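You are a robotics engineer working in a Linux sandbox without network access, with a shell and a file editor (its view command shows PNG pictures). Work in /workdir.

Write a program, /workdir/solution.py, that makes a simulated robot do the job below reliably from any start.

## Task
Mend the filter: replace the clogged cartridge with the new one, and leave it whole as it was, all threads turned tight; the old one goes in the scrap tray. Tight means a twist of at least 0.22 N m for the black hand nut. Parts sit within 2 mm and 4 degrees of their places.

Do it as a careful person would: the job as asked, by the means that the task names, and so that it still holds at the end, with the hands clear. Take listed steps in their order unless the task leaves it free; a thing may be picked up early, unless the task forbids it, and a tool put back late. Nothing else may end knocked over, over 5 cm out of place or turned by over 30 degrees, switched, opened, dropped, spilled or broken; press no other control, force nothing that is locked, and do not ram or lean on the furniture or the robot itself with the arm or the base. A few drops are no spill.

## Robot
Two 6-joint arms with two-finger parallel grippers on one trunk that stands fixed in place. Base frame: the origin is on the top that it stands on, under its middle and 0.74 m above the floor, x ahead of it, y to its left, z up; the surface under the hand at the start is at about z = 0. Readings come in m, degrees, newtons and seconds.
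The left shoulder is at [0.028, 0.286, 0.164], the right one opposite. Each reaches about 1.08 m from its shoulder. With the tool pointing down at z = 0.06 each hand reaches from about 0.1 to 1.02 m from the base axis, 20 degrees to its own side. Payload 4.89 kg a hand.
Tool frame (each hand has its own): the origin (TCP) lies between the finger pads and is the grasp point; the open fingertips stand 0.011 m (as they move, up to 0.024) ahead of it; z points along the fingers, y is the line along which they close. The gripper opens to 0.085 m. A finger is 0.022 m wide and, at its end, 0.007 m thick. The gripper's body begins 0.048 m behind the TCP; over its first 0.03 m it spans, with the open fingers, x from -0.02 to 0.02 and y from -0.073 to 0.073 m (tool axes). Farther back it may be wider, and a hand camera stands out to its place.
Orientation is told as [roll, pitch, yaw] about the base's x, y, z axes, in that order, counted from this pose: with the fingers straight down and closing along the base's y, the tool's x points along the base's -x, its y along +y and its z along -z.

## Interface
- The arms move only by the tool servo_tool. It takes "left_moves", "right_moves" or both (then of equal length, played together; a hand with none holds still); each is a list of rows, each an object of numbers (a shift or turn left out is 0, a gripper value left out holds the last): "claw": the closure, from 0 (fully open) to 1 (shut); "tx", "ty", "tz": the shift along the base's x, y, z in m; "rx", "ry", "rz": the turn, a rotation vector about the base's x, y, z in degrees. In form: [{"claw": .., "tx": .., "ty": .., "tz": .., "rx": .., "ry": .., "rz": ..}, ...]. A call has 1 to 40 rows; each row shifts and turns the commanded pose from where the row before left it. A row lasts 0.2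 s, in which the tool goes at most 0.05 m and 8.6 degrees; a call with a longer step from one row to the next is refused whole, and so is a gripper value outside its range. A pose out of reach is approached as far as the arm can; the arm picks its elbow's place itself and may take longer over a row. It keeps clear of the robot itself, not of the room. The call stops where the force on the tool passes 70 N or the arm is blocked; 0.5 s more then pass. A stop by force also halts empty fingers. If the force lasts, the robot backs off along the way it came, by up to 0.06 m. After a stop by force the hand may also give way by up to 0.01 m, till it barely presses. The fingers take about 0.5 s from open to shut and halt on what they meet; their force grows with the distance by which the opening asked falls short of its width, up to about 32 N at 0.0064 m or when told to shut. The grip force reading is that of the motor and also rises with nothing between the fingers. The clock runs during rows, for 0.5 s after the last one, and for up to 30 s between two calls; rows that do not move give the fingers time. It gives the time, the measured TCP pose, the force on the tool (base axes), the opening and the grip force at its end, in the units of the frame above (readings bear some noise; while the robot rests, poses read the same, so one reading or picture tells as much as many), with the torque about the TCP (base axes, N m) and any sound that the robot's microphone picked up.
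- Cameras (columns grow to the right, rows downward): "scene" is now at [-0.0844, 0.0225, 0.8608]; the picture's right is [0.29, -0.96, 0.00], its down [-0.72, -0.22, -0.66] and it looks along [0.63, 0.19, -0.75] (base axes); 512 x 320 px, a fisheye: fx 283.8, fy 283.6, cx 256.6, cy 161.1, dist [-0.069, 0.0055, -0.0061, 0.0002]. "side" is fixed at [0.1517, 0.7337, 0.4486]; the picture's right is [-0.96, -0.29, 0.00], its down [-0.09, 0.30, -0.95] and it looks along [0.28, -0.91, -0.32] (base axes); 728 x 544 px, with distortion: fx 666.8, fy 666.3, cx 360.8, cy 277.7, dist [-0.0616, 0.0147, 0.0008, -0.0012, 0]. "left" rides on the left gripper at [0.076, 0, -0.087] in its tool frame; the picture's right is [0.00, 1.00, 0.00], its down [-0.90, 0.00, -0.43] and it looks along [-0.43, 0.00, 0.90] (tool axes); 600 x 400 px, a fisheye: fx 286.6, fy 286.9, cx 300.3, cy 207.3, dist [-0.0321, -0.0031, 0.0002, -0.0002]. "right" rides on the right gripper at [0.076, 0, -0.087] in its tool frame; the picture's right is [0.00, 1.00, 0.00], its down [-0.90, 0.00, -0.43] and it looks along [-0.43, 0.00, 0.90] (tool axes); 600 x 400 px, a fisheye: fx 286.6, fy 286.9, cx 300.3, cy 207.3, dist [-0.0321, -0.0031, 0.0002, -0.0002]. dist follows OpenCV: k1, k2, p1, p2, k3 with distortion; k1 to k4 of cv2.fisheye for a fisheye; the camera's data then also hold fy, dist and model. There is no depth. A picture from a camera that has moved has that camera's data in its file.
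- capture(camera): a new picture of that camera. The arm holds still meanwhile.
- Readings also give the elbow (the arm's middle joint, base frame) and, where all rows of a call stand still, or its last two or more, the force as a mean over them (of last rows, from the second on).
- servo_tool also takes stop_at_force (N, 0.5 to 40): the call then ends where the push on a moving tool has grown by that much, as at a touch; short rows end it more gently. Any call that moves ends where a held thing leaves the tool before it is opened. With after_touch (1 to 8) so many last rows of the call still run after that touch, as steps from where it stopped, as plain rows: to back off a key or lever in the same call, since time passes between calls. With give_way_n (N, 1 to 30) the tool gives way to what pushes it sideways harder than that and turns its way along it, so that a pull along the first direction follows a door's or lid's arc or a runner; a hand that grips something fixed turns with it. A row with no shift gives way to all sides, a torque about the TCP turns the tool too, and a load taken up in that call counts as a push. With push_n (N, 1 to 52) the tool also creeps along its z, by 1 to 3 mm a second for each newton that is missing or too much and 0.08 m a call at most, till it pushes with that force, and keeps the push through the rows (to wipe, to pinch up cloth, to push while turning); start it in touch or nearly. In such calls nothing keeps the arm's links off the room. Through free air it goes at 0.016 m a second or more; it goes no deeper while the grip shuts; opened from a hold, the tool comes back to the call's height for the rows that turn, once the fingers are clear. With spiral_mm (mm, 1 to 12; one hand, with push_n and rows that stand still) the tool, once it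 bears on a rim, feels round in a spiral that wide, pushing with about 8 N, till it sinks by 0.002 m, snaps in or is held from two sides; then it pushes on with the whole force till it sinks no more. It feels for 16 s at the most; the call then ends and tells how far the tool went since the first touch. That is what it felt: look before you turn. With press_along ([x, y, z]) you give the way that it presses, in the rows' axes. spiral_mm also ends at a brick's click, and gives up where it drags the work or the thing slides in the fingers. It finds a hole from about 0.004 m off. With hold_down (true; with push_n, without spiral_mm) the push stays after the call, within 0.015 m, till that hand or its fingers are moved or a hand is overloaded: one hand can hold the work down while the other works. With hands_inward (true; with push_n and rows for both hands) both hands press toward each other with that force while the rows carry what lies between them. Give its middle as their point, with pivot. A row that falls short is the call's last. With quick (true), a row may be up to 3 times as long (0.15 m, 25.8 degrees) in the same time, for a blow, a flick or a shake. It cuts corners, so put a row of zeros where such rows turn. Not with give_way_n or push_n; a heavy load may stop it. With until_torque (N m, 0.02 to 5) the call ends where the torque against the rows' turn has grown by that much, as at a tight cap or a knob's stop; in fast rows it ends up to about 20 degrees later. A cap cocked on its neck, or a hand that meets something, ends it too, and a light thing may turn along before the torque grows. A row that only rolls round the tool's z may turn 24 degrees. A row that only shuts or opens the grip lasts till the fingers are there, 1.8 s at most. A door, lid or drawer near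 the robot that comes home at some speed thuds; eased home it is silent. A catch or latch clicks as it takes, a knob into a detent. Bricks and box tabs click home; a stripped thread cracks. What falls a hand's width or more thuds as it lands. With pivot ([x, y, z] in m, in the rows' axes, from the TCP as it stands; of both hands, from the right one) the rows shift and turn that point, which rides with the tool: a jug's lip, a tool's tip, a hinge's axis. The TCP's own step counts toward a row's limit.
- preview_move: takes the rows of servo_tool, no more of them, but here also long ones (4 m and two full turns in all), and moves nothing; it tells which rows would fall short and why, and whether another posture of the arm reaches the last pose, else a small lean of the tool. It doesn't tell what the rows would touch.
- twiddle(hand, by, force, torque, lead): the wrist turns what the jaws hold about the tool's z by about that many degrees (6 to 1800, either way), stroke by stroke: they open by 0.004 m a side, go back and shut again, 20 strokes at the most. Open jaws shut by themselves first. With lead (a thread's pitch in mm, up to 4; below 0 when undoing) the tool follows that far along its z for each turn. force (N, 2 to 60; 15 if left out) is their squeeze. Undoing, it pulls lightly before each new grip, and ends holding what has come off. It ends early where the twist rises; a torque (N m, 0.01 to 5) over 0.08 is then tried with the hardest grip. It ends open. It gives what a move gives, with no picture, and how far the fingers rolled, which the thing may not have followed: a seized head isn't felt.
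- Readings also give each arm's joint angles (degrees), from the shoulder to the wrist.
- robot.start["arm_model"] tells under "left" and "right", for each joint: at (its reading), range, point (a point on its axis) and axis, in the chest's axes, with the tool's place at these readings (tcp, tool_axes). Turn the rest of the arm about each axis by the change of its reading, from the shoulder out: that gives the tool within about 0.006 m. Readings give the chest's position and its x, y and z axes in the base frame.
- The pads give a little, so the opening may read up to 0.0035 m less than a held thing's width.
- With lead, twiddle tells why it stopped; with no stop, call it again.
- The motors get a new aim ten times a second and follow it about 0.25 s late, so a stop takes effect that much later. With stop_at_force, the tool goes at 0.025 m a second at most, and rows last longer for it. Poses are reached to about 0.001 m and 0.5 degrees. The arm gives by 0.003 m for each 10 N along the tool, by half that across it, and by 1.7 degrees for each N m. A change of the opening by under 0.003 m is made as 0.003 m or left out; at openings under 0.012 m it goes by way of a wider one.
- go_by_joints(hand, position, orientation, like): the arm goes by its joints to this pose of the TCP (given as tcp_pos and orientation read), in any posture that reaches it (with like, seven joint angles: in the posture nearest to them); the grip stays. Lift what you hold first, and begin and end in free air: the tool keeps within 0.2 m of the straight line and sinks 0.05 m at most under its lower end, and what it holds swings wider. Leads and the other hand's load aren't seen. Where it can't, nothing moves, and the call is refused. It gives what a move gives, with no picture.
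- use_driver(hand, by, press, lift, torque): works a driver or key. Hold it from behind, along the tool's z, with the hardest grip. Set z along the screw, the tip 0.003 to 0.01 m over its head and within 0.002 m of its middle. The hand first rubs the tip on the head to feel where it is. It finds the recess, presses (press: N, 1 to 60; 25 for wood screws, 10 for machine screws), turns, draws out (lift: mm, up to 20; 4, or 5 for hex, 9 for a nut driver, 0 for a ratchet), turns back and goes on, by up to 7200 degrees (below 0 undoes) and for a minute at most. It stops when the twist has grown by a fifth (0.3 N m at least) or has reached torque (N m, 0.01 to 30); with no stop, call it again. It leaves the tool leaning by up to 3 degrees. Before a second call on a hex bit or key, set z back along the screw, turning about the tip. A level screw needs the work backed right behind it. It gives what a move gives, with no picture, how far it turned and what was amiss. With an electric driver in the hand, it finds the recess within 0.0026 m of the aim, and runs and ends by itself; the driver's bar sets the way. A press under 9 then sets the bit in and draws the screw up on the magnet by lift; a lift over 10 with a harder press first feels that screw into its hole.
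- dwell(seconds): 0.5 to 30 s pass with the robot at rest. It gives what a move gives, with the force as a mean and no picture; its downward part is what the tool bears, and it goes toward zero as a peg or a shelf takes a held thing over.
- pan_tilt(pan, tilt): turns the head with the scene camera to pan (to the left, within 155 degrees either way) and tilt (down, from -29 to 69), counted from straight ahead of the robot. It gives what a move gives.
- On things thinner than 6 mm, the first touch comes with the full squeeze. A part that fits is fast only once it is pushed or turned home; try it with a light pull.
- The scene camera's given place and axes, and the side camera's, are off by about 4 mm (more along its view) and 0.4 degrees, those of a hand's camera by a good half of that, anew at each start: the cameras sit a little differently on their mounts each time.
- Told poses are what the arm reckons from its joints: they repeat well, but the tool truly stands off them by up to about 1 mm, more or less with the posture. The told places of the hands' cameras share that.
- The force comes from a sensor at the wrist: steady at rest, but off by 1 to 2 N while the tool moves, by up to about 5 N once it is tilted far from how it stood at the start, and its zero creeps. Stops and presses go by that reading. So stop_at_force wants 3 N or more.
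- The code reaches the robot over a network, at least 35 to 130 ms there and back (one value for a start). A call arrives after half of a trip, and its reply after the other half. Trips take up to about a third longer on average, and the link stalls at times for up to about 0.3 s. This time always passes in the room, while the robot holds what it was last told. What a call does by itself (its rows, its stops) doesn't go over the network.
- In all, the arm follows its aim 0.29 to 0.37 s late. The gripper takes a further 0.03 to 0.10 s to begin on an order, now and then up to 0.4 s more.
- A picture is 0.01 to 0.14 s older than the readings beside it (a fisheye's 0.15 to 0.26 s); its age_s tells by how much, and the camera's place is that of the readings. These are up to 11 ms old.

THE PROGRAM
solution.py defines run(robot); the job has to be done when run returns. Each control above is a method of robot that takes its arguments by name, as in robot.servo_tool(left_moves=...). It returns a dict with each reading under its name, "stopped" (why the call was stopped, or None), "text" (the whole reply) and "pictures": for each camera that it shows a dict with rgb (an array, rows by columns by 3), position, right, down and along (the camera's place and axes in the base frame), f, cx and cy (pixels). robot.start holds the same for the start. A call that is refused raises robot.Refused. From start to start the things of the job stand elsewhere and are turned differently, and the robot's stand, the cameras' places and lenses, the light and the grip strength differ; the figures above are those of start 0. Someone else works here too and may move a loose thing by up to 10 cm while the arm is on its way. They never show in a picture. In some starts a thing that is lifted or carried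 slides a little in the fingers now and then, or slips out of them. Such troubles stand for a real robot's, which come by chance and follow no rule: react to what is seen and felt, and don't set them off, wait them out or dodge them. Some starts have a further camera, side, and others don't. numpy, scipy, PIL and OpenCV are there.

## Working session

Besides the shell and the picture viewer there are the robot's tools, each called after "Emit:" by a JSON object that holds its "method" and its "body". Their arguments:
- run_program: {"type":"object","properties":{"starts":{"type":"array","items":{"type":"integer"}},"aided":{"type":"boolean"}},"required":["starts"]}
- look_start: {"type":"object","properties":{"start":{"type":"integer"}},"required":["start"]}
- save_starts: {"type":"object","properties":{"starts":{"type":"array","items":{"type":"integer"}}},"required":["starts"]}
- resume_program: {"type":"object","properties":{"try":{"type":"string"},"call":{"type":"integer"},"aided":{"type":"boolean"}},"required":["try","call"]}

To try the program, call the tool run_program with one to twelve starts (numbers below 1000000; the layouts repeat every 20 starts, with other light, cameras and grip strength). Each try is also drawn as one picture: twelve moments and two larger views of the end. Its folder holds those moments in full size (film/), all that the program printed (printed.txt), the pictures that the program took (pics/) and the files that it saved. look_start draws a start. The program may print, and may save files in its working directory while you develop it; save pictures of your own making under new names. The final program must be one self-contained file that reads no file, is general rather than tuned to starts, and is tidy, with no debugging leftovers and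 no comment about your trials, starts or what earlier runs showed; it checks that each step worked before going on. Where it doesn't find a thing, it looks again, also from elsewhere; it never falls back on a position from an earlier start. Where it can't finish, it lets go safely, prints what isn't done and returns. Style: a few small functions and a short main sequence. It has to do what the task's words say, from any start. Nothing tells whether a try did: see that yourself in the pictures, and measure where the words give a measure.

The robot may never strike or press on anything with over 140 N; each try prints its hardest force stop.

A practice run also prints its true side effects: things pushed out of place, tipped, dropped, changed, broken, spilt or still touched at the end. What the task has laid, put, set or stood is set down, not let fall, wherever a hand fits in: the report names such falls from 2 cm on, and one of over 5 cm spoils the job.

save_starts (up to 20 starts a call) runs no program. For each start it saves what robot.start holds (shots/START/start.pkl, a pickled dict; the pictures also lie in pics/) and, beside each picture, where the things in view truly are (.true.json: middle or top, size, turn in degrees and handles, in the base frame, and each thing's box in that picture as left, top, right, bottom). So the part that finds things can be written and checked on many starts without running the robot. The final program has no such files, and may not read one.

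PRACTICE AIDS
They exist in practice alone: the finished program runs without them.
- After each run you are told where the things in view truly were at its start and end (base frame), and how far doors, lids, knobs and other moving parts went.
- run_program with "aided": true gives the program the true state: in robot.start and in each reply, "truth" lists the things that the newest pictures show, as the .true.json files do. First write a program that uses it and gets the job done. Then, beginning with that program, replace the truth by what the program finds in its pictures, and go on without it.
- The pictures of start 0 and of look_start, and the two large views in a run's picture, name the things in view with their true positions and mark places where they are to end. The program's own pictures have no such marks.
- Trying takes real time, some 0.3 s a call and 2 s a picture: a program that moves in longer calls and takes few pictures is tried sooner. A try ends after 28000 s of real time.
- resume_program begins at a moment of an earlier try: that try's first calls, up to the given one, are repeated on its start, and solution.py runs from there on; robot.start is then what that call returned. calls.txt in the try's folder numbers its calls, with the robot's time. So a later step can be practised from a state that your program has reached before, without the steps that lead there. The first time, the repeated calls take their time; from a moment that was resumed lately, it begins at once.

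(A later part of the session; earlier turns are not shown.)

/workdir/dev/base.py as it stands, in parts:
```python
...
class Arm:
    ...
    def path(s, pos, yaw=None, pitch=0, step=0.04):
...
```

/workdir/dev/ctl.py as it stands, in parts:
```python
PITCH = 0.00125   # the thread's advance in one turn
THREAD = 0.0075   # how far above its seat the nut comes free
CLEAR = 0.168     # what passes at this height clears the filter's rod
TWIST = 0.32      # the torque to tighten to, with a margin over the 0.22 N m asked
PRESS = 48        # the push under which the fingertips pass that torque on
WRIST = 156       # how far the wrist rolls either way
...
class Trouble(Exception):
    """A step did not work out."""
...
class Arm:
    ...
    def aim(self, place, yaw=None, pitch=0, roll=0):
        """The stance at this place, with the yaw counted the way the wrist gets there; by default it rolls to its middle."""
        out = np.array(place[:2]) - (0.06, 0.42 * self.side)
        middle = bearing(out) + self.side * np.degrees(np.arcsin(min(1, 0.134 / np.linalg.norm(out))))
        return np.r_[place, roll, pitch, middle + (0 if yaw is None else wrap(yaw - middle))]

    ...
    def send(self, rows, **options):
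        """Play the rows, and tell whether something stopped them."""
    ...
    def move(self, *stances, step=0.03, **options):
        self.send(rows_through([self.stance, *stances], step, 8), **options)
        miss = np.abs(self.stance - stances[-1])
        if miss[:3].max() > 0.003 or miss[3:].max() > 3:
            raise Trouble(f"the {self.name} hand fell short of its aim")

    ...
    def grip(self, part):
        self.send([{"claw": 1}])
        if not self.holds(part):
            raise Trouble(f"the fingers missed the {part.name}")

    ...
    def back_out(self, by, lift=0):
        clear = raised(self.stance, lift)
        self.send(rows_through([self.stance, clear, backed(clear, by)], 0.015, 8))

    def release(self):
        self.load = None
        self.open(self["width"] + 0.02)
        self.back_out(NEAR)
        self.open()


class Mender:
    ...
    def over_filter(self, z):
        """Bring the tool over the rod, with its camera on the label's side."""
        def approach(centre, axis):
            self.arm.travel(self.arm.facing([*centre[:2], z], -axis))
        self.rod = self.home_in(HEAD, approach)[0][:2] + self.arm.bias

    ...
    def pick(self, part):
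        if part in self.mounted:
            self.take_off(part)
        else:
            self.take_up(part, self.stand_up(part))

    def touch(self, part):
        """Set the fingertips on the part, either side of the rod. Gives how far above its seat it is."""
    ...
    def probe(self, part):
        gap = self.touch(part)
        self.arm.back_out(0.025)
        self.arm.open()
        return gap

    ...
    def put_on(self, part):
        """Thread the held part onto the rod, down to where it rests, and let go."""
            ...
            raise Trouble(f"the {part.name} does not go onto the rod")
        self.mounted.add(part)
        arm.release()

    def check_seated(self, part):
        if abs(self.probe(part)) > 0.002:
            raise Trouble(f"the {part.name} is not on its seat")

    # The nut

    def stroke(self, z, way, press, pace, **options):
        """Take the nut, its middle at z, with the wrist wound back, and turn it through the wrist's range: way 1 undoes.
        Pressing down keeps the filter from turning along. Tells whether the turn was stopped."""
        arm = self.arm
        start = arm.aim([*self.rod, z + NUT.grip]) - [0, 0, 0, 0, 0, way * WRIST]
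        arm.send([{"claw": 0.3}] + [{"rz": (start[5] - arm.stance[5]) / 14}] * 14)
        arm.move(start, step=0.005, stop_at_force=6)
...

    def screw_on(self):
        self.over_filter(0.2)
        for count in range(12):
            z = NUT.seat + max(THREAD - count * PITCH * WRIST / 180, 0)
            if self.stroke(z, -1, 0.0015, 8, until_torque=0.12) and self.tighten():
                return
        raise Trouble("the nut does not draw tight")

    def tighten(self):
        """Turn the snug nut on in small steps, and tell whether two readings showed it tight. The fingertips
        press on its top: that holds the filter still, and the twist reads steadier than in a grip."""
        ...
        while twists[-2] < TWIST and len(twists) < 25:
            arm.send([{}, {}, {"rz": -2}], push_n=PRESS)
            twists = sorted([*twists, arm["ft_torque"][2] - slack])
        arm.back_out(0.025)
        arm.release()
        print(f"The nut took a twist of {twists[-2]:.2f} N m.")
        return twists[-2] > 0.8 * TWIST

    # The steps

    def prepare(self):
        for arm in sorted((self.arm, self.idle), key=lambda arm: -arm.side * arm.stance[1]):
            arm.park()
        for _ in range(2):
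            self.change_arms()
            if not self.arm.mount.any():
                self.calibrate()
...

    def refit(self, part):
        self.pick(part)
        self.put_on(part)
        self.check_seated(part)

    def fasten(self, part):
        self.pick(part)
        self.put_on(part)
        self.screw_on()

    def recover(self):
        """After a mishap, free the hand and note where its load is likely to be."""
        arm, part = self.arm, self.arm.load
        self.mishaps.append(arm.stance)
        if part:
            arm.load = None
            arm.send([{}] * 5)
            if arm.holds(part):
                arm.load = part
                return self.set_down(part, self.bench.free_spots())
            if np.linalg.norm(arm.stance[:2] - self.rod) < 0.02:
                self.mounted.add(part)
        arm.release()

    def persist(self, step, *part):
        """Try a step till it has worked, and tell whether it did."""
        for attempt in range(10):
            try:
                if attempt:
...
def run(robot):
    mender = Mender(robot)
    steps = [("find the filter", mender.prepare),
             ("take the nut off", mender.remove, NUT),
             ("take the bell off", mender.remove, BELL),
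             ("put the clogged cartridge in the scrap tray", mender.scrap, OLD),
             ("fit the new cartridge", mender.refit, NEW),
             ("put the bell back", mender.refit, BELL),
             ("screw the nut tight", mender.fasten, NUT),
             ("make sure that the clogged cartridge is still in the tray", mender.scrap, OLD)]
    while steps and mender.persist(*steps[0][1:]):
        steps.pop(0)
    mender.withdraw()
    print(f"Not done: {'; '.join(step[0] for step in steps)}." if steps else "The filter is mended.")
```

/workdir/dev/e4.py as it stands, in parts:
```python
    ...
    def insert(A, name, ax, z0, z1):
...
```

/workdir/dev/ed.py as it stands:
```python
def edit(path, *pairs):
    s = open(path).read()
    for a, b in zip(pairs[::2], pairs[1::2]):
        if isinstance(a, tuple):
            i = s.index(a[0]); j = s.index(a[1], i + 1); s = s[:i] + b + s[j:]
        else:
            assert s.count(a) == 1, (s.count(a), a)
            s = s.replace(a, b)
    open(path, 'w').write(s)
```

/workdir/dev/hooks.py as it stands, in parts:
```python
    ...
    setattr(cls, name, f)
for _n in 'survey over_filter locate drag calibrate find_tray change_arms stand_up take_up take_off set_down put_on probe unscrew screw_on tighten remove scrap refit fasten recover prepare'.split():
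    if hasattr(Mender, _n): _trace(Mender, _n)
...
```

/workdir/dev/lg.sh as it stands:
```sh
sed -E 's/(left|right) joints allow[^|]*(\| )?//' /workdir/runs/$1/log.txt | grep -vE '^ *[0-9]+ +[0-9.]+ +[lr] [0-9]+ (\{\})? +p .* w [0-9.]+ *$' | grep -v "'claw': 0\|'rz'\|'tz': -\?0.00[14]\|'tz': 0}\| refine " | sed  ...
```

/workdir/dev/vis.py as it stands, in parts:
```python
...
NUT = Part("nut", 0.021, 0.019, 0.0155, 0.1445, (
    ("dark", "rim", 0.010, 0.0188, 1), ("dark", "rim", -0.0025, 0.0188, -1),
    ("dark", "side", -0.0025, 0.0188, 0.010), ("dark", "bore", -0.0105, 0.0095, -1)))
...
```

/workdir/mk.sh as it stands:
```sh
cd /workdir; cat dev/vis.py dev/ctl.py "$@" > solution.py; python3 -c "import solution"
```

```bash
cd /workdir && python3 - <<'EOF'
import sys; sys.path.insert(0, 'dev')
from ed import edit
edit('dev/ctl.py', ('    def screw_on(self):', '    # The steps'), '''    def screw_on(self):
        """Run the nut down its thread till it is snug, and let go."""
        self.over_filter(0.2)
        for count in range(12):
            z = NUT.seat + max(THREAD - count * PITCH * WRIST / 180, 0)
            if self.stroke(z, -1, 0.0015, 8, until_torque=0.12):
                return self.arm.release()
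        raise Trouble("the nut does not come snug")

''',
('    def refit(self, part):', '    def recover(self):'), '''    def refit(self, part):
        self.pick(part)
        self.put_on(part)
        if part is NUT:
            self.screw_on()
        if abs(self.probe(part)) > 0.002:
            raise Trouble(f"the {part.name} is not on its seat")

    def tighten(self):
        """Turn the snug nut on in small steps, till two readings have shown the twist. The fingertips press
        on its top: that holds the filter still, and the twist reads steadier than in a grip."""
        arm, twists = self.arm, [0]
        self.over_filter(0.2)
        arm.move(arm.aim([*self.rod, 0.2]))
        self.touch(NUT)
        slack = arm["ft_torque"][2]
        arm.send([{}] * 8, push_n=PRESS)
        while len(twists) < 50 and not arm.send([{"rz": -2}]):
            twists = sorted([*twists, arm["ft_torque"][2] - slack])
            if twists[-2] >= TWIST:
                break
        arm.back_out(0.025)
        if min(twists[-2:]) < TWIST:
            raise Trouble(f"the nut has taken a twist of only {min(twists[-2:]):.2f} N m")
        arm.release()
        print(f"The nut took a twist of {twists[-2]:.2f} N m.")

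''',
('    def check_seated(self, part):', '    # The nut'), '',
'''             ("screw the nut tight", mender.fasten, NUT),
''', '''             ("screw the nut on", mender.refit, NUT),
             ("turn the nut tight", mender.tighten),
''', 'TWIST = 0.32 ', 'TWIST = 0.3  ', 'PRESS = 48', 'PRESS = 42')
edit('dev/ctl.py', '''        while len(twists) < 50 and not arm.send([{"rz": -2}]):
            twists = sorted([*twists, arm["ft_torque"][2] - slack])
            if twists[-2] >= TWIST:
                break
        arm.back_out(0.025)
        if min(twists[-2:]) < TWIST:
            raise Trouble(f"the nut has taken a twist of only {min(twists[-2:]):.2f} N m")
        arm.release()
        print(f"The nut took a twist of {twists[-2]:.2f} N m.")
''', '''        for _ in range(50):
            if twist >= TWIST or arm.send([{"rz": -2}]):
                break
            twist, peak = sorted([twist, peak, arm["ft_torque"][2] - slack])[1:]
        arm.back_out(0.025)
        print(f"The nut took a twist of {twist:.2f} N m.")
        if twist < TWIST:
            raise Trouble("the nut is not tight enough yet")
        arm.release()
''', 'arm, twists = self.arm, [0]', 'arm, twist, peak = self.arm, 0, 0')
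edit('dev/hooks.py', "probe unscrew", "probe touch unscrew")
EOF
grep -n "fasten\|check_seated" dev/ctl.py; sh mk.sh dev/hooks.py
```

```text
(no output)
```

Emit:
{"method": "run_program", "body": {"starts": [2,200,201,203,204,205,206,208,210], "aided": true}}

```text
start 2: the program ran to its end; ended at 925 s after 433 calls; force stops 0; side effects: none; picture: runs/025_start2/film.png
truly, at the start (base frame, m): water filter head middle [0.236, -0.066, 0.076], turned -61.0 degrees; new cartridge middle [0.373, 0.081, 0.057], turned 47.0 degrees; clear filter bell middle [0.236, -0.066, 0.083], turned -61.0 degrees; black hand nut middle [0.236, -0.066, 0.144], turned -61.0 degrees; clogged cartridge middle [0.236, -0.066, 0.079], turned -61.0 degrees; scrap tray top [0.371, -0.302, 0.003], turned -63.0 degrees; water filter leaflet middle [0.614, 0.093, 0.133], turned -94.0 degrees; tall coffee glass middle [0.485, -0.67, 0.066], turned -90.0 degrees; glass holder middle [0.39, -0.647, 0.035], turned -90.0 degrees; white serving board middle [0.365, -0.65, 0.005], turned -90.0 degrees; small green board middle [0.34, 0.16, 0.005], turned -90.0 degrees
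truly, at the end (base frame, m): water filter head middle [0.236, -0.066, 0.076], turned -61.0 degrees; new cartridge middle [0.237, -0.066, 0.079], turned 74.0 degrees; clear filter bell middle [0.237, -0.066, 0.083], turned 60.0 degrees; black hand nut middle [0.236, -0.066, 0.145], turned 64.0 degrees; clogged cartridge middle [0.372, -0.302, 0.051], turned -64.0 degrees; scrap tray top [0.371, -0.302, 0.003], turned -63.0 degrees; water filter leaflet middle [0.614, 0.093, 0.133], turned -94.0 degrees
Setback: the new cartridge slipped out of the fingers.
The nut took a twist of 0.32 N m.
The filter is mended.

start 200: the program ran to its end; ended at 857 s after 428 calls; force stops 0; side effects: none; picture: runs/025_start200/film.png
truly, at the start (base frame, m): water filter head middle [0.34, -0.03, 0.076], turned -120.0 degrees; new cartridge middle [0.286, 0.186, 0.057], turned -109.0 degrees; clear filter bell middle [0.34, -0.03, 0.083], turned -120.0 degrees; black hand nut middle [0.34, -0.03, 0.144], turned -120.0 degrees; clogged cartridge middle [0.34, -0.03, 0.079], turned -120.0 degrees; scrap tray top [0.304, -0.216, 0.003], turned -91.0 degrees; water filter leaflet middle [0.565, 0.012, 0.133], turned -92.0 degrees; tall coffee glass middle [0.435, -0.62, 0.066], turned -90.0 degrees; small green board middle [0.297, 0.189, 0.005], turned -97.0 degrees
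truly, at the end (base frame, m): water filter head middle [0.34, -0.03, 0.076], turned -120.0 degrees; new cartridge middle [0.34, -0.03, 0.079], turned 161.0 degrees; clear filter bell middle [0.34, -0.03, 0.083], turned 31.0 degrees; black hand nut middle [0.34, -0.03, 0.145], turned -31.0 degrees; clogged cartridge middle [0.303, -0.214, 0.051], turned -120.0 degrees; scrap tray top [0.304, -0.216, 0.003], turned -91.0 degrees
The nut took a twist of 0.33 N m.
The filter is mended.

start 201: the program ran to its end; ended at 730 s after 359 calls; force stops 0; side effects: none; picture: runs/025_start201/film.png
truly, at the start (base frame, m): water filter head middle [0.356, -0.036, 0.076], turned -138.0 degrees; new cartridge middle [0.271, 0.211, 0.057], turned -55.0 degrees; clear filter bell middle [0.356, -0.036, 0.083], turned -138.0 degrees; black hand nut middle [0.356, -0.036, 0.144], turned -138.0 degrees; clogged cartridge middle [0.356, -0.036, 0.079], turned -138.0 degrees; scrap tray top [0.312, -0.25, 0.003], turned -110.0 degrees; water filter leaflet middle [0.568, 0.058, 0.133], turned -91.0 degrees; small green board middle [0.313, 0.219, 0.005], turned -89.0 degrees; scrap tray middle [0.312, -0.25, 0.015], turned -110.0 degrees
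truly, at the end (base frame, m): water filter head middle [0.356, -0.036, 0.076], turned -138.0 degrees; new cartridge middle [0.356, -0.035, 0.079], turned -163.0 degrees; clear filter bell middle [0.356, -0.036, 0.083], turned 11.0 degrees; black hand nut middle [0.356, -0.036, 0.145], turned -68.0 degrees; clogged cartridge middle [0.312, -0.249, 0.051], turned -150.0 degrees; scrap tray top [0.312, -0.25, 0.003], turned -110.0 degrees
The nut took a twist of 0.31 N m.
The filter is mended.

start 203: the program ran to its end; ended at 2074 s after 1193 calls; force stops 0; side effects: none; picture: runs/025_start203/film.png
truly, at the start (base frame, m): water filter head middle [0.264, 0.037, 0.076], turned -87.0 degrees; new cartridge middle [0.32, 0.246, 0.057], turned -22.0 degrees; clear filter bell middle [0.264, 0.037, 0.083], turned -87.0 degrees; black hand nut middle [0.264, 0.037, 0.144], turned -87.0 degrees; clogged cartridge middle [0.264, 0.037, 0.079], turned -87.0 degrees; scrap tray top [0.323, -0.19, 0.003], turned -84.0 degrees; water filter leaflet middle [0.552, 0.1, 0.133], turned -93.0 degrees; scrap tray middle [0.323, -0.19, 0.015], turned -84.0 degrees; small green board middle [0.289, 0.258, 0.005], turned -103.0 degrees
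truly, at the end (base frame, m): water filter head middle [0.264, 0.037, 0.076], turned -87.0 degrees; new cartridge middle [0.264, 0.037, 0.079], turned -107.0 degrees; clear filter bell middle [0.264, 0.036, 0.083], turned -137.0 degrees; black hand nut middle [0.264, 0.037, 0.145], turned -56.0 degrees; clogged cartridge middle [0.323, -0.19, 0.051], turned -90.0 degrees; scrap tray top [0.323, -0.19, 0.003], turned -84.0 degrees; water filter leaflet middle [0.553, 0.1, 0.133], turned -94.0 degrees; tall coffee glass middle [0.435, -0.57, 0.066], turned -90.0 degrees
Setback: the bell slipped out of the fingers.
Setback: the bell slipped out of the fingers.
Setback: the right hand fell short of its aim.
Setback: the bell does not stand.
Setback: the bell does not stand.
The nut took a twist of 0.25 N m.
Setback: the nut is not tight enough yet.
The nut took a twist of 0.30 N m.
The filter is mended.

start 204: the program ran to its end; ended at 713 s after 357 calls; force stops 0; side effects: none; picture: runs/025_start204/film.png
truly, at the start (base frame, m): water filter head middle [0.208, -0.032, 0.076], turned -111.0 degrees; new cartridge middle [0.215, 0.195, 0.057], turned 139.0 degrees; clear filter bell middle [0.208, -0.032, 0.083], turned -111.0 degrees; black hand nut middle [0.208, -0.032, 0.144], turned -111.0 degrees; clogged cartridge middle [0.208, -0.032, 0.079], turned -111.0 degrees; scrap tray top [0.286, -0.22, 0.003], turned -103.0 degrees; water filter leaflet middle [0.551, 0.04, 0.133], turned -85.0 degrees; scrap tray middle [0.286, -0.22, 0.015], turned -103.0 degrees
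truly, at the end (base frame, m): water filter head middle [0.208, -0.031, 0.076], turned -111.0 degrees; new cartridge middle [0.208, -0.031, 0.079], turned -34.0 degrees; clear filter bell middle [0.208, -0.032, 0.083], turned 70.0 degrees; black hand nut middle [0.208, -0.031, 0.145], turned -27.0 degrees; clogged cartridge middle [0.286, -0.22, 0.051], turned -91.0 degrees; scrap tray top [0.286, -0.22, 0.003], turned -103.0 degrees
The nut took a twist of 0.31 N m.
The filter is mended.

start 205: the program ran to its end; ended at 620 s after 595 calls; force stops 0; side effects: none; picture: runs/025_start205/film.png
truly, at the start (base frame, m): water filter head middle [0.332, 0.096, 0.076], turned -83.0 degrees; new cartridge middle [0.141, 0.197, 0.021], turned -12.0 degrees; clear filter bell middle [0.332, 0.096, 0.083], turned -83.0 degrees; black hand nut middle [0.332, 0.096, 0.144], turned -83.0 degrees; clogged cartridge middle [0.332, 0.096, 0.079], turned -83.0 degrees; scrap tray top [0.345, -0.083, 0.003], turned -95.0 degrees; water filter leaflet middle [0.608, 0.137, 0.133], turned -92.0 degrees; scrap tray middle [0.345, -0.083, 0.015], turned -95.0 degrees; small green board middle [0.34, 0.31, 0.005], turned -90.0 degrees
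truly, at the end (base frame, m): water filter head middle [0.332, 0.096, 0.076], turned -83.0 degrees; new cartridge middle [0.141, 0.197, 0.021], turned -12.0 degrees; clear filter bell middle [0.18, -0.101, 0.051], turned 115.0 degrees; black hand nut middle [0.179, -0.001, 0.011], turned 74.0 degrees; clogged cartridge middle [0.343, -0.083, 0.051], turned -90.0 degrees; scrap tray top [0.345, -0.083, 0.003], turned -95.0 degrees; tall coffee glass middle [0.485, -0.52, 0.066], turned -90.0 degrees; water filter leaflet middle [0.608, 0.137, 0.133], turned -92.0 degrees; glass holder middle [0.39, -0.497, 0.035], turned -90.0 degrees
Setback: the bell slipped out of the fingers.
Setback: the new cartridge is out of reach.
Setback: the new cartridge is out of reach.
Setback: the new cartridge is out of reach.
Setback: the new cartridge is out of reach.
Setback: the new cartridge is out of reach.
Setback: the new cartridge is out of reach.
Setback: the new cartridge is out of reach.
Setback: the new cartridge is out of reach.
Setback: the new cartridge is out of reach.
Setback: the new cartridge is out of reach.
Not done: fit the new cartridge; put the bell back; screw the nut on; turn the nut tight; make sure that the clogged cartridge is still in the tray.

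start 206: the program ran to its end; ended at 715 s after 1002 calls; force stops 0; side effects: none; picture: runs/025_start206/film.png
truly, at the start (base frame, m): water filter head middle [0.312, 0.042, 0.076], turned -126.0 degrees; new cartridge middle [0.314, 0.24, 0.057], turned -52.0 degrees; clear filter bell middle [0.312, 0.042, 0.083], turned -126.0 degrees; black hand nut middle [0.312, 0.042, 0.144], turned -126.0 degrees; clogged cartridge middle [0.312, 0.042, 0.079], turned -126.0 degrees; scrap tray top [0.351, -0.179, 0.003], turned -88.0 degrees; water filter leaflet middle [0.596, 0.123, 0.133], turned -82.0 degrees; scrap tray middle [0.351, -0.179, 0.015], turned -88.0 degrees; small green board middle [0.349, 0.256, 0.005], turned -77.0 degrees
truly, at the end (base frame, m): water filter head middle [0.312, 0.042, 0.076], turned -126.0 degrees; new cartridge middle [0.312, 0.043, 0.079], turned -178.0 degrees; clear filter bell middle [0.15, 0.072, 0.029], turned -4.0 degrees; black hand nut middle [0.169, -0.082, 0.011], turned -130.0 degrees; clogged cartridge middle [0.35, -0.176, 0.051], turned -115.0 degrees; scrap tray top [0.351, -0.179, 0.003], turned -88.0 degrees; scrap tray middle [0.351, -0.179, 0.015], turned -88.0 degrees; small green board middle [0.349, 0.256, 0.005], turned -77.0 degrees; water filter leaflet middle [0.596, 0.123, 0.133], turned -82.0 degrees
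Setback: the bell slipped out of the fingers.
Setback: there is no place for the bell.
Setback: there is no place for the bell.
Setback: there is no place for the bell.
Setback: there is no place for the bell.
Setback: there is no place for the bell.
Setback: there is no place for the bell.
Setback: there is no place for the bell.
Setback: there is no place for the bell.
Setback: there is no place for the bell.
Not done: put the bell back; screw the nut on; turn the nut tight; make sure that the clogged cartridge is still in the tray.

start 208: the program ran to its end; ended at 775 s after 399 calls; force stops 0; side effects: none; picture: runs/025_start208/film.png
truly, at the start (base frame, m): water filter head middle [0.411, 0.025, 0.076], turned -123.0 degrees; new cartridge middle [0.248, 0.099, 0.021], turned -4.0 degrees; clear filter bell middle [0.411, 0.025, 0.083], turned -123.0 degrees; black hand nut middle [0.411, 0.025, 0.144], turned -123.0 degrees; clogged cartridge middle [0.411, 0.025, 0.079], turned -123.0 degrees; scrap tray top [0.37, -0.205, 0.003], turned -107.0 degrees; water filter leaflet middle [0.618, 0.138, 0.133], turned -92.0 degrees; scrap tray middle [0.37, -0.205, 0.015], turned -107.0 degrees; tall coffee glass middle [0.485, -0.57, 0.066], turned -90.0 degrees; small green board middle [0.337, 0.252, 0.005], turned -96.0 degrees
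truly, at the end (base frame, m): water filter head middle [0.411, 0.026, 0.076], turned -122.0 degrees; new cartridge middle [0.411, 0.027, 0.079], turned -17.0 degrees; clear filter bell middle [0.078, -0.058, 0.029], turned -2.0 degrees; black hand nut middle [0.28, -0.061, 0.011], turned 167.0 degrees; clogged cartridge middle [0.369, -0.203, 0.051], turned -120.0 degrees; scrap tray top [0.37, -0.205, 0.003], turned -107.0 degrees; water filter leaflet middle [0.618, 0.138, 0.133], turned -92.0 degrees; tall coffee glass middle [0.485, -0.57, 0.066], turned -90.0 degrees
Setback: the bell is no longer under the hand.
Setback: the bell slipped out of the fingers.
Setback: the bell is out of reach.
Setback: the bell is out of reach.
Setback: the bell is out of reach.
Setback: the bell is out of reach.
Setback: the bell is out of reach.
Setback: the bell is out of reach.
Setback: the bell is out of reach.
Setback: the bell is out of reach.
Not done: put the bell back; screw the nut on; turn the nut tight; make sure that the clogged cartridge is still in the tray.

start 210: the program ran to its end; ended at 756 s after 416 calls; force stops 0; side effects: none; picture: runs/025_start210/film.png
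truly, at the start (base frame, m): water filter head middle [0.395, 0.056, 0.076], turned -62.0 degrees; new cartridge middle [0.205, 0.255, 0.02], turned -91.0 degrees; clear filter bell middle [0.395, 0.056, 0.083], turned -62.0 degrees; black hand nut middle [0.395, 0.056, 0.144], turned -62.0 degrees; clogged cartridge middle [0.395, 0.056, 0.079], turned -62.0 degrees; scrap tray top [0.349, -0.196, 0.003], turned -102.0 degrees; water filter leaflet middle [0.6, 0.156, 0.133], turned -88.0 degrees; scrap tray middle [0.349, -0.196, 0.015], turned -102.0 degrees; small green board middle [0.365, 0.266, 0.005], turned -90.0 degrees
truly, at the end (base frame, m): 
The nut took a twist of 0.10 N m.
Setback: the nut is not tight enough yet.
The nut took a twist of 0.33 N m.
The filter is mended.
```

```bash
cd /workdir && sh dev/lg.sh 025_start205 | awk '/> remove bell/{f=1} f' | head -90
```

```text
 137 262.0 > remove bell
 137 262.0 > take_off bell
 137 262.0 > over_filter
 140 270.1 match label 1.00 [333.0 96.6 10.0] ax (-173, 0) ERR [ 1.0 0.6 -66.0] tilt 0
 140 270.1 > probe bell
 140 270.1 > touch bell
 142 273.6 l 4 saf6 p [332.7 96.7 182.3] [0.0, -0.1, 6.6] F [0.3, -0.5, 0.6] w 0.0852 
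 144 277.9 l 12 saf4 p [332.7 96.9 157.7] [0.0, -0.1, 6.6] F [0.3, -0.2, 1.7] w 0.0257 TOUCH
 148 286.1 l 14 saf6 p [331.8 97.0 116.1] [0.0, -0.1, 6.7] F [0.5, -0.5, 1.4] w 0.0852 
 149 288.0 l 1 {'claw': 1} p [331.9 96.8 116.4] [0.1, 0.2, 6.7] F [-0.6, -0.7, 3.5] w 0.0581 
 150 289.7 > set_down bell
 152 291.4 l 28 p [331.8 96.8 252.4] [0.0, 0.2, 6.6] F [-0.3, 0.3, -0.3] w 0.0 the held thing left the tool; the commanded pose is now the measured one
 152 291.4 !! Trouble('the bell slipped out of the fingers') [331.8 96.8 252.4 0.0 0.2 6.6] 
 152 291.4 > recover
 156 297.4 > remove bell
 156 297.4 > take_off bell
 156 297.4 > over_filter
 159 300.7 match label 1.00 [333.4 96.7 10.0] ax (-173, 0) ERR [ 1.4 0.7 -66.0] tilt 0
 159 300.7 > probe bell
 159 300.7 > touch bell
 161 304.2 l 4 saf6 p [332.8 97.3 182.3] [0.0, 0.1, 6.6] F [0.6, 0.2, 0.7] w 0.0852 
 163 307.9 l 12 saf4 p [333.2 96.8 165.6] [-0.1, 0.1, 6.6] F [1.1, 0.5, 1.1] w 0.0259 TOUCH
 167 316.1 l 14 saf6 p [333.1 96.6 123.8] [-0.3, -0.3, 6.6] F [0.3, 0.1, 0.4] w 0.0852 
 168 318.0 l 1 {'claw': 1} p [333.3 96.9 123.1] [0.0, -0.4, 6.7] F [-0.1, 0.2, 0.0] w 0.0581 
 169 319.9 > set_down bell
 172 330.6 l 17 saf6 p [ 179.8 -100.4 113.7] [-0.2, -0.2, -149.9] F [0.4, -0.5, 0.0] w 0.0576 
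 174 331.5 hold bell [0.55, 0.51, 0.52, 0.33, 0.43, 0.58, 0.42, 0.49, 0.32, 0.36] [ -0.1 0.0 -32.7] [ 0.3 -0.0] -> [ -1.8 -0.7 -33.8] [0.3 0.0] | [180.9 -98.9 79.9] ax [ 0.0 -0.2] ERR [-0.1 0.1 0.9] tilt 1
 176 335.9 l 14 saf4 p [ 178.6 -101.5 85.8] [0.2, -0.2, -150.2] F [-0.4, 0.3, 1.0] w 0.0576 TOUCH
 179 339.9 > stand_up bell
 179 339.9 > locate bell
 182 344.2 match bell 0.76 [179.3 -99.3 49.9] ERR [-0.7 1.7 -1.1] tilt 0
 183 344.2 > scrap clogged cartridge
 183 344.2 > change_arms
 184 351.4 > find_tray
 188 356.3 patch 1.134139534883721 (343.7705383300781, -82.52459716796875) [0.345, -0.083, 0.015]
 188 356.3 leaflet 3142 [508.0 -72.0] [616.0 448.0] [0.608, 0.137, 0.133]
 188 356.3 > take_off clogged cartridge
 188 356.3 > over_filter
 191 360.6 match label 1.00 [331.8 95.5 10.0] ax (-173, 0) ERR [ -0.2 -0.5 -66.0] tilt 0
 194 363.4 match label 1.00 [332.0 95.3 10.0] ax (-173, 0) ERR [ 0.0 -0.7 -66.0] tilt 0
 194 363.4 > probe clogged cartridge
 194 363.4 > touch clogged cartridge
 196 367.1 r 5 saf6 p [331.8 95.8 174.2] [-0.4, -0.1, 7.0] F [-0.1, 0.0, 0.5] w 0.0852 
 198 371.5 r 12 saf4 p [331.7 96.3 149.6] [-0.4, 0.0, 7.0] F [0.2, 0.3, 1.4] w 0.0259 TOUCH
 202 379.5 r 13 saf6 p [331.6 96.1 115.0] [0.2, 0.2, 7.0] F [-0.1, 0.2, 0.3] w 0.0852 
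 203 381.5 r 1 {'claw': 1} p [331.6 95.8 115.3] [0.2, 0.1, 7.0] F [0.1, -0.7, 3.4] w 0.042 
 204 383.5 > set_down clogged cartridge
 207 391.3 r 17 saf6 p [343.8 -82.3 116.3] [0.1, 0.2, -0.1] F [0.2, 0.4, 0.1] w 0.042 
 209 392.2 hold clogged cartridge [0.77, 0.79, 0.26, 0.77, 0.09, 0.79, 0.79, 0.72, 0.61, 0.32] [ 0.5 -0.0 -35.9] [-0.2 0.0] -> [ 1.6 1.4 -37.2] [-0.2 -0.0] | [345.3 -80.8 79.2] ax [-0.0 -0.1] ERR [ 0.3 1.2 -0.8] tilt 0
 211 396.8 r 15 saf4 p [342.2 -83.6 87.5] [0.1, 0.2, -0.1] F [0.0, 0.0, 1.6] w 0.042 TOUCH
 214 401.1 > find_tray
 218 404.8 patch 1.1356279069767443 (343.72137451171875, -83.06558227539062) [0.345, -0.083, 0.015]
 218 404.8 > locate clogged cartridge
 221 409.9 match clogged cartridge 0.86 [342.3 -83.5 51.4] ERR [-0.7 -0.5 0.4] tilt 0
 224 412.8 match clogged cartridge 0.86 [342.1 -83.7 51.9] ERR [-0.9 -0.7 0.9] tilt 0
 224 412.8 > refit new cartridge
 224 412.8 > stand_up new cartridge
 224 412.8 > locate new cartridge
 227 417.3 match new cartridge 0.86 [141.2 196.8 21.1] ax (77, 0) ERR [ 0.2 -0.2 0.1] tilt 90
 228 417.3 preview: (row 6: the arm would meet the other arm; short by 0.021 m and 15.0 de
   ... 6 previews
 233 417.3 > change_arms
 234 423.9 > drag new cartridge
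 234 423.9 > change_arms
 236 425.8 preview: (row 9: the arm would meet the other arm; short by 0.037 m and 0.0 deg
   ... 23 previews
 258 425.8 !! Trouble('the new cartridge is out of reach') [ 549.7 -359.3 419.9 -0.3 0.1 -8.9] 
 258 425.8 > recover
 261 431.2 > refit new cartridge
 261 431.2 > stand_up new cartridge
 261 431.2 > locate new cartridge
 264 438.1 match new cartridge 0.89 [140.8 196.8 21.0] ax (78, 0) ERR [-0.2 -0.2 0.0] tilt 90
 265 438.1 preview: (row 6: the arm would meet the other arm; short by 0.02 m and 15.0 deg
   ... 6 previews
 270 438.1 > change_arms
 271 444.7 > drag new cartridge
 271 444.7 > change_arms
 273 446.6 preview: (row 9: the arm would meet the other arm; short by 0.039 m and 0.0 deg
   ... 23 previews
 295 446.6 !! Trouble('the new cartridge is out of reach') [ 550.2 -360.7 419.0 -0.2 0.3 -9.0] 
 295 446.6 > recover
 298 451.9 > refit new cartridge
 298 451.9 > stand_up new cartridge
 298 451.9 > locate new cartridge
 301 458.9 match new cartridge 0.88 [141.6 196.6 21.5] ax (77, 0) ERR [ 0.6 -0.4 0.5] tilt 90
 302 458.9 preview: (row 6: the arm would meet the other arm; short by 0.02 m and 15.0 deg
   ... 6 previews
 307 458.9 > change_arms
 308 465.4 > drag new cartridge
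 308 465.4 > change_arms
```

```bash
cd /workdir && sh dev/lg.sh 025_start206 | awk '/> refit bell/{f=1} f' | head -70; echo ======; sh dev/lg.sh 025_start208 | awk '/> refit bell/{f=1} f' | head -75
```

```text
 225 397.9 > refit bell
 225 397.9 > stand_up bell
 225 397.9 > locate bell
 228 405.8 match bell 0.81 [138.3 42.4 48.4] ERR [-0.7 1.4 -2.6] tilt 0
 231 408.5 match bell 0.79 [138.1 42.4 48.4] ERR [-0.9 1.4 -2.6] tilt 0
 232 408.5 preview: (row 8: the arm would meet the other arm; short by 0.0 m and 4.0 degre
 233 408.5 > take_up bell
 236 419.9 r 17 saf6 p [155.2 71.4 117.9] [-0.3, 34.9, 60.2] F [-2.0, -0.4, -1.1] w 0.0748 
 238 420.7 match bell 0.68 [139.3 42.1 50.7] ERR [ 0.3 1.1 -0.3] tilt 0
 240 425.0 r 9 saf6 p [143.0 48.3 83.7] [-0.3, 34.9, 59.7] F [-2.3, -0.5, -1.1] w 0.0748 
 242 425.9 match bell 0.63 [139.5 42.2 51.1] ERR [0.5 1.2 0.1] tilt 0
 243 427.8 r 1 {'claw': 1} p [143.0 48.4 83.8] [-0.3, 35.0, 59.7] F [-2.4, -0.4, -1.2] w 0.0581 
 244 430.4 > set_down bell
 247 436.2 r 17 saf6 p [142.7 45.7 112.6] [0.1, 34.7, 60.5] F [-2.4, -0.2, -2.0] w 0.0581 
 249 437.0 hold bell [0.53, 0.52, 0.42, 0.28, 0.24, 0.59, 0.58, 0.29, 0.32, 0.31] [ 13.0 0.0 -30.7] [-32.9 -0.0] -> [ 12.6 0.4 -30.9] [-32.6 -0.1] | [138.8 39.8 80.1] ax [ 0.2 -0.0] ERR [0.8 0.8 0.1] tilt 0
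 251 441.4 r 15 saf4 p [144.4 45.8 84.1] [0.1, 34.7, 60.0] F [-2.2, 0.1, -0.9] w 0.0581 TOUCH
 254 445.4 > locate bell
 257 452.3 match bell 0.79 [139.2 40.6 49.5] ERR [-0.8 1.6 -1.5] tilt 0
 258 452.3 preview: (row 9: the arm would meet the other arm; short by 0.075 m and 2.0 deg
 259 452.3 > take_up bell
 262 463.2 r 16 saf6 p [155.5 69.1 119.5] [0.1, 34.9, 60.4] F [-2.4, -0.2, -1.5] w 0.0745 
 264 464.0 match bell 0.71 [140.0 40.3 51.1] ERR [-0.0 1.3 0.1] tilt 0
 266 468.4 r 9 saf6 p [143.2 45.6 84.9] [-0.4, 35.2, 59.6] F [-2.7, -0.2, -1.2] w 0.0745 
 268 469.3 match bell 0.66 [140.2 40.5 50.9] ERR [ 0.2 1.5 -0.1] tilt 0
 269 471.1 r 1 {'claw': 1} p [143.3 45.6 85.0] [-0.4, 35.2, 59.6] F [-2.2, 0.0, -0.6] w 0.0581 
 270 473.8 > set_down bell
 273 479.6 r 17 saf6 p [144.0 45.5 114.5] [-0.4, 35.2, 59.6] F [-2.4, 0.0, -2.0] w 0.0581 
 275 480.4 hold bell [0.6, 0.37, 0.41, 0.27, 0.24, 0.6, 0.48, 0.3, 0.43, 0.47] [ 14.7 0.0 -31.2] [-33.0 -0.0] -> [ 14.7 0.1 -31.3] [-33.0 0.0] | [141.1 40.2 80.4] ax [-0.3 0.2] ERR [ 0.1 1.2 -0.6] tilt 0
 277 484.8 r 14 saf4 p [143.0 45.0 85.2] [0.0, 34.9, 60.3] F [-2.0, 0.5, -0.6] w 0.0581 TOUCH
 280 488.5 > locate bell
 283 495.4 match bell 0.82 [138.7 40.2 48.4] ERR [-0.3 1.2 -2.6] tilt 0
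 286 498.1 match bell 0.81 [137.7 40.3 47.1] ERR [-1.3 1.3 -3.9] tilt 0
 287 498.1 preview: (row 8: the arm would meet the other arm; short by 0.0 m and 3.0 degre
 288 498.1 > take_up bell
 291 509.4 r 17 saf6 p [154.8 69.1 116.6] [-0.2, 35.0, 59.8] F [-2.1, -0.5, -1.1] w 0.0745 
 293 510.3 match bell 0.73 [139.5 40.0 50.8] ERR [ 0.5 1.0 -0.2] tilt 0
 295 514.6 r 9 saf6 p [143.1 46.1 84.4] [0.3, 34.7, 60.1] F [-2.6, -0.2, -0.8] w 0.0745 
 297 515.4 match bell 0.66 [139.7 40.2 50.9] ERR [ 0.7 1.2 -0.1] tilt 0
 298 517.3 r 1 {'claw': 1} p [143.2 46.2 84.6] [0.3, 34.8, 60.1] F [-2.4, 0.3, -0.9] w 0.0581 
 299 520.1 r 10 p [165.9 85.6 180.1] [0.3, 34.8, 60.1] F [-2.9, -0.8, -1.7] w 0.0211 the held thing left the tool; the commanded pose is now the measured one
 299 520.1 !! Trouble('the bell slipped out of the fingers') [165.9 85.6 180.1 0.3 34.8 60.1] 
 299 520.1 > recover
 303 525.9 > refit bell
 303 525.9 > stand_up bell
 303 525.9 > locate bell
 303 525.9 > survey
 309 535.4 match bell 0.41 [ 365.9 -192.9 52.8] ERR [ 195.9 -160.9 23.8] tilt 90
 309 535.4 match bell 0.37 [ 327.2 -184.1 59.8] ERR [ 157.2 -152.1 30.8] tilt 90
 309 535.4 match bell 0.44 [315.0 -7.1 57.6] ERR [145.0 24.9 28.6] tilt 90
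 309 535.4 match bell 0.43 [326.5 133.8 53.2] ERR [156.5 165.8 24.2] tilt 90
 309 535.4 match bell 0.41 [ 365.6 -191.5 56.0] ax (0, -90) ERR [ 195.6 -159.5 27.0] tilt 90
 309 535.4 match bell 0.43 [ 300.6 -143.2 56.0] ax (0, -90) ERR [ 130.6 -111.2 27.0] tilt 90
 309 535.4 match bell 0.39 [ 392.0 -185.8 49.9] ax (0, -90) ERR [ 222.0 -153.8 20.9] tilt 90
 309 535.4 match bell 0.40 [ 312.6 -182.4 57.8] ax (0, -90) ERR [ 142.6 -150.4 28.8] tilt 90
 309 535.4 match bell 0.76 [170.8 -31.0 27.9] ax (-25, 0) ERR [ 0.8 1.0 -1.1] tilt 90
 309 535.4 match bell 0.48 [ 383.4 -156.5 35.5] ax (91, -1) ERR [ 213.4 -124.5 6.5] tilt 90
 309 535.4 match bell 0.47 [ 382.6 -153.5 37.2] ax (-88, -1) ERR [ 212.6 -121.5 8.2] tilt 90
 309 535.4 match bell 0.38 [ 387.6 -202.7 29.7] ax (90, -2) ERR [ 217.6 -170.7 0.7] tilt 90
 309 535.4 search bell 5 15.1s
 312 557.5 match bell 0.73 [172.6 -31.7 30.8] ax (-25, 0) ERR [2.6 0.3 1.8] tilt 90
 315 560.2 match bell 0.72 [174.0 -32.0 32.6] ax (-25, 0) ERR [4.0 0.0 3.6] tilt 90
 318 563.0 match bell 0.73 [173.0 -31.9 31.7] ax (-25, 0) ERR [3.0 0.1 2.7] tilt 90
 319 563.0 > take_up bell
 322 572.0 r 24 saf6 p [145.9 -18.2 82.9] [0.2, 0.0, 155.2] F [-0.4, -0.1, -0.2] w 0.0745 
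 324 572.9 match bell 0.74 [170.5 -31.9 29.0] ax (-25, 0) ERR [ 0.5 0.1 -0.0] tilt 90
 326 577.4 r 10 saf6 p [142.6 -19.3 33.7] [0.0, 0.4, 155.2] F [-0.1, -0.2, -0.3] w 0.0745 
 328 578.3 match bell 0.70 [170.3 -31.6 28.8] ax (-25, 0) ERR [ 0.3 0.4 -0.2] tilt 90
 329 580.2 r 1 {'claw': 1} p [142.4 -19.4 33.8] [0.0, 0.3, 154.7] F [-0.1, 0.3, -0.8] w 0.0571 
 330 582.8 > set_down bell
 334 582.8 preview: (row 5: the arm would meet the other arm; short by 0.0 m and 5.0 degre
======
 248 454.7 > refit bell
 248 454.7 > stand_up bell
 248 454.7 > locate bell
 251 462.5 match bell 0.83 [159.9 -2.0 52.3] ERR [-0.1 -0.0 1.3] tilt 0
 252 462.5 > take_up bell
 255 469.8 r 14 saf6 p [160.0 -1.6 130.9] [0.3, -0.1, -180.0] F [0.0, 0.2, 0.1] w 0.0741 
 257 470.6 match bell 0.11 [157.5 -1.3 51.6] ERR [ 44.5 -63.3 0.6] tilt 0
 257 470.6 !! Trouble('the bell is no longer under the hand') [159.9 -1.7 131.0 0.2 -0.1 180.0] 
 257 470.6 > recover
 260 474.7 > refit bell
 260 474.7 > stand_up bell
 260 474.7 > locate bell
 260 474.7 > survey
 266 486.2 match bell 0.81 [112.0 61.8 51.7] ERR [-1.0 -0.2 0.7] tilt 0
 266 486.2 match bell 0.42 [356.5 2.1 51.4] ERR [243.5 -59.9 0.4] tilt 0
 266 486.2 match bell 0.45 [351.3 71.2 49.5] ERR [238.3 9.2 -1.5] tilt 0
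 266 486.2 match bell 0.33 [ 332.4 -159.9 58.6] ERR [ 219.4 -221.9 7.6] tilt 0
 266 486.2 match bell 0.63 [111.1 60.6 55.5] ax (0, -90) ERR [-1.9 -1.4 4.5] tilt 0
 266 486.2 match bell 0.34 [ 394.1 -206.5 53.2] ax (0, -90) ERR [ 281.1 -268.5 2.2] tilt 0
 266 486.2 match bell 0.36 [ 342.4 -207.7 56.4] ax (0, -90) ERR [ 229.4 -269.7 5.4] tilt 0
 266 486.2 match bell 0.41 [360.2 0.3 55.5] ax (0, -90) ERR [247.2 -61.7 4.5] tilt 0
 266 486.2 match bell 0.45 [ 399.4 -193.4 37.6] ax (-105, 0) ERR [ 286.4 -255.4 -13.4] tilt 0
 266 486.2 match bell 0.52 [ 393.2 -192.7 32.6] ax (77, -2) ERR [ 280.2 -254.7 -18.4] tilt 0
 266 486.2 match bell 0.51 [ 331.0 -170.5 34.0] ax (-106, -4) ERR [ 218.0 -232.5 -17.0] tilt 0
 266 486.2 match bell 0.37 [ 390.6 -241.2 33.3] ax (94, 1) ERR [ 277.6 -303.2 -17.7] tilt 0
 266 486.2 search bell 4 14.5s
 269 508.1 match bell 0.75 [109.4 62.1 46.5] ERR [-3.6 0.1 -4.5] tilt 0
 272 511.0 match bell 0.75 [108.3 62.4 44.8] ERR [-4.7 0.4 -6.2] tilt 0
 275 513.8 match bell 0.79 [107.1 62.5 43.2] ERR [-5.9 0.5 -7.8] tilt 0
 276 513.8 > take_up bell
 279 525.5 r 18 saf6 p [123.3 91.6 113.6] [0.5, 35.1, 60.0] F [-0.3, 0.3, 0.1] w 0.0741 
 281 526.4 match bell 0.57 [108.4 60.2 39.8] ERR [ -4.6 -1.8 -11.2] tilt 0
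 283 531.0 r 10 saf6 p [112.1 65.3 73.3] [-0.1, 35.0, 59.7] F [-0.4, 0.6, -0.7] w 0.0741 
 285 531.9 match bell 0.46 [109.5 60.7 41.4] ERR [-3.5 -1.3 -9.6] tilt 0
 286 533.8 r 1 {'claw': 1} p [111.8 65.6 73.5] [-0.1, 35.0, 59.7] F [0.1, 0.9, -0.2] w 0.058 
 287 536.5 > set_down bell
 290 546.2 r 18 saf6 p [242.4 65.3 113.6] [-0.2, 35.1, 59.7] F [0.0, 1.4, -0.6] w 0.058 
 292 547.0 hold bell [0.42, 0.42, 0.37, 0.21, 0.19, 0.4, 0.27, 0.51, 0.4, 0.4] [ 13.9 -0.0 -29.3] [-32.9 -0.0] -> [ 12.9 1.5 -29.5] [-32.9 -0.0] | [238.0 60.4 81.7] ax [-0.1 0.2] ERR [-3.0 -1.6 -9.3] tilt 0
 294 552.3 r 14 saf4 p [245.2 64.7 73.4] [0.0, 35.1, 59.8] F [-0.3, -0.4, 1.6] w 0.058 
 297 556.1 > locate bell
 300 562.0 match bell 0.72 [243.9 61.2 48.6] ERR [-0.1 -0.8 -2.4] tilt 0
 303 564.9 match bell 0.78 [243.0 61.4 49.3] ERR [-1.0 -0.6 -1.7] tilt 0
 304 564.9 > take_up bell
 307 571.9 r 15 saf6 p [243.7 61.6 127.4] [0.0, 0.0, 0.1] F [0.5, 0.1, 0.4] w 0.0741 
 309 572.8 match bell 0.74 [243.5 61.6 51.3] ERR [-0.5 -0.4 0.3] tilt 0
 311 577.2 r 9 saf6 p [243.5 61.4 84.8] [-0.1, 0.0, 0.1] F [0.8, 0.0, 0.8] w 0.0741 
 313 578.1 match bell 0.65 [243.4 61.5 51.1] ERR [-0.6 -0.5 0.1] tilt 0
 314 580.0 r 1 {'claw': 1} p [243.4 61.3 85.0] [0.0, 0.0, 0.1] F [0.7, 0.3, 0.9] w 0.0575 
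 314 580.0 > put_on bell
 314 580.0 > over_filter
 315 581.6 r 15 p [242.9 61.0 214.1] [-0.1, -0.2, 0.1] F [1.2, -0.3, -0.2] w 0.0 the held thing left the tool; the commanded pose is now the measured one
 315 581.6 !! Trouble('the bell slipped out of the fingers') [242.9 61.0 214.1 -0.1 -0.2 0.1] 
 315 581.6 > recover
 319 587.5 > refit bell
 319 587.5 > stand_up bell
 319 587.5 > locate bell
 319 587.5 > survey
 325 595.4 match bell 0.48 [364.5 11.9 47.6] ERR [286.5 69.9 18.6] tilt 90
 325 595.4 match bell 0.42 [356.4 71.3 56.1] ERR [278.4 129.3 27.1] tilt 90
 325 595.4 match bell 0.43 [446.0 46.7 53.2] ERR [368.0 104.7 24.2] tilt 90
 325 595.4 match bell 0.35 [ 360.8 -167.0 50.4] ERR [ 282.8 -109.0 21.4] tilt 90
 325 595.4 match bell 0.37 [ 395.3 -207.0 52.6] ax (0, -90) ERR [ 317.3 -149.0 23.6] tilt 90
 325 595.4 match bell 0.46 [ 408.7 -178.3 48.4] ax (0, -90) ERR [ 330.7 -120.3 19.4] tilt 90
 325 595.4 match bell 0.38 [ 332.8 -207.0 55.8] ax (0, -90) ERR [ 254.8 -149.0 26.8] tilt 90
 325 595.4 match bell 0.49 [445.8 47.1 51.8] ax (0, -90) ERR [367.8 105.1 22.8] tilt 90
 325 595.4 match bell 0.78 [ 78.0 -58.4 27.0] ax (-92, 0) ERR [ 0.0 -0.4 -2.0] tilt 90
 325 595.4 match bell 0.54 [ 78.5 -62.6 29.6] ax (89, 0) ERR [ 0.5 -4.6 0.6] tilt 90
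 325 595.4 match bell 0.43 [ 400.6 -192.7 36.8] ax (-104, -1) ERR [ 322.6 -134.7 7.8] tilt 90
 325 595.4 match bell 0.47 [ 399.7 -193.9 33.8] ax (91, 0) ERR [ 321.7 -135.9 4.8] tilt 90
 325 595.4 search bell 6 15.1s
 328 617.9 match bell 0.77 [ 81.2 -57.2 32.4] ax (-96, -3) ERR [3.2 0.8 3.4] tilt 90
 331 620.7 match bell 0.85 [ 86.1 -58.2 36.9] ax (-95, -4) ERR [ 8.1 -0.2 7.9] tilt 90
 334 623.5 match bell 0.83 [ 89.1 -58.3 40.2] ax (-95, -4) ERR [11.1 -0.3 11.2] tilt 90
 337 626.3 match bell 0.84 [ 89.0 -58.5 40.3] ax (-95, -4) ERR [11.0 -0.5 11.3] tilt 90
 337 626.3 > change_arms
```

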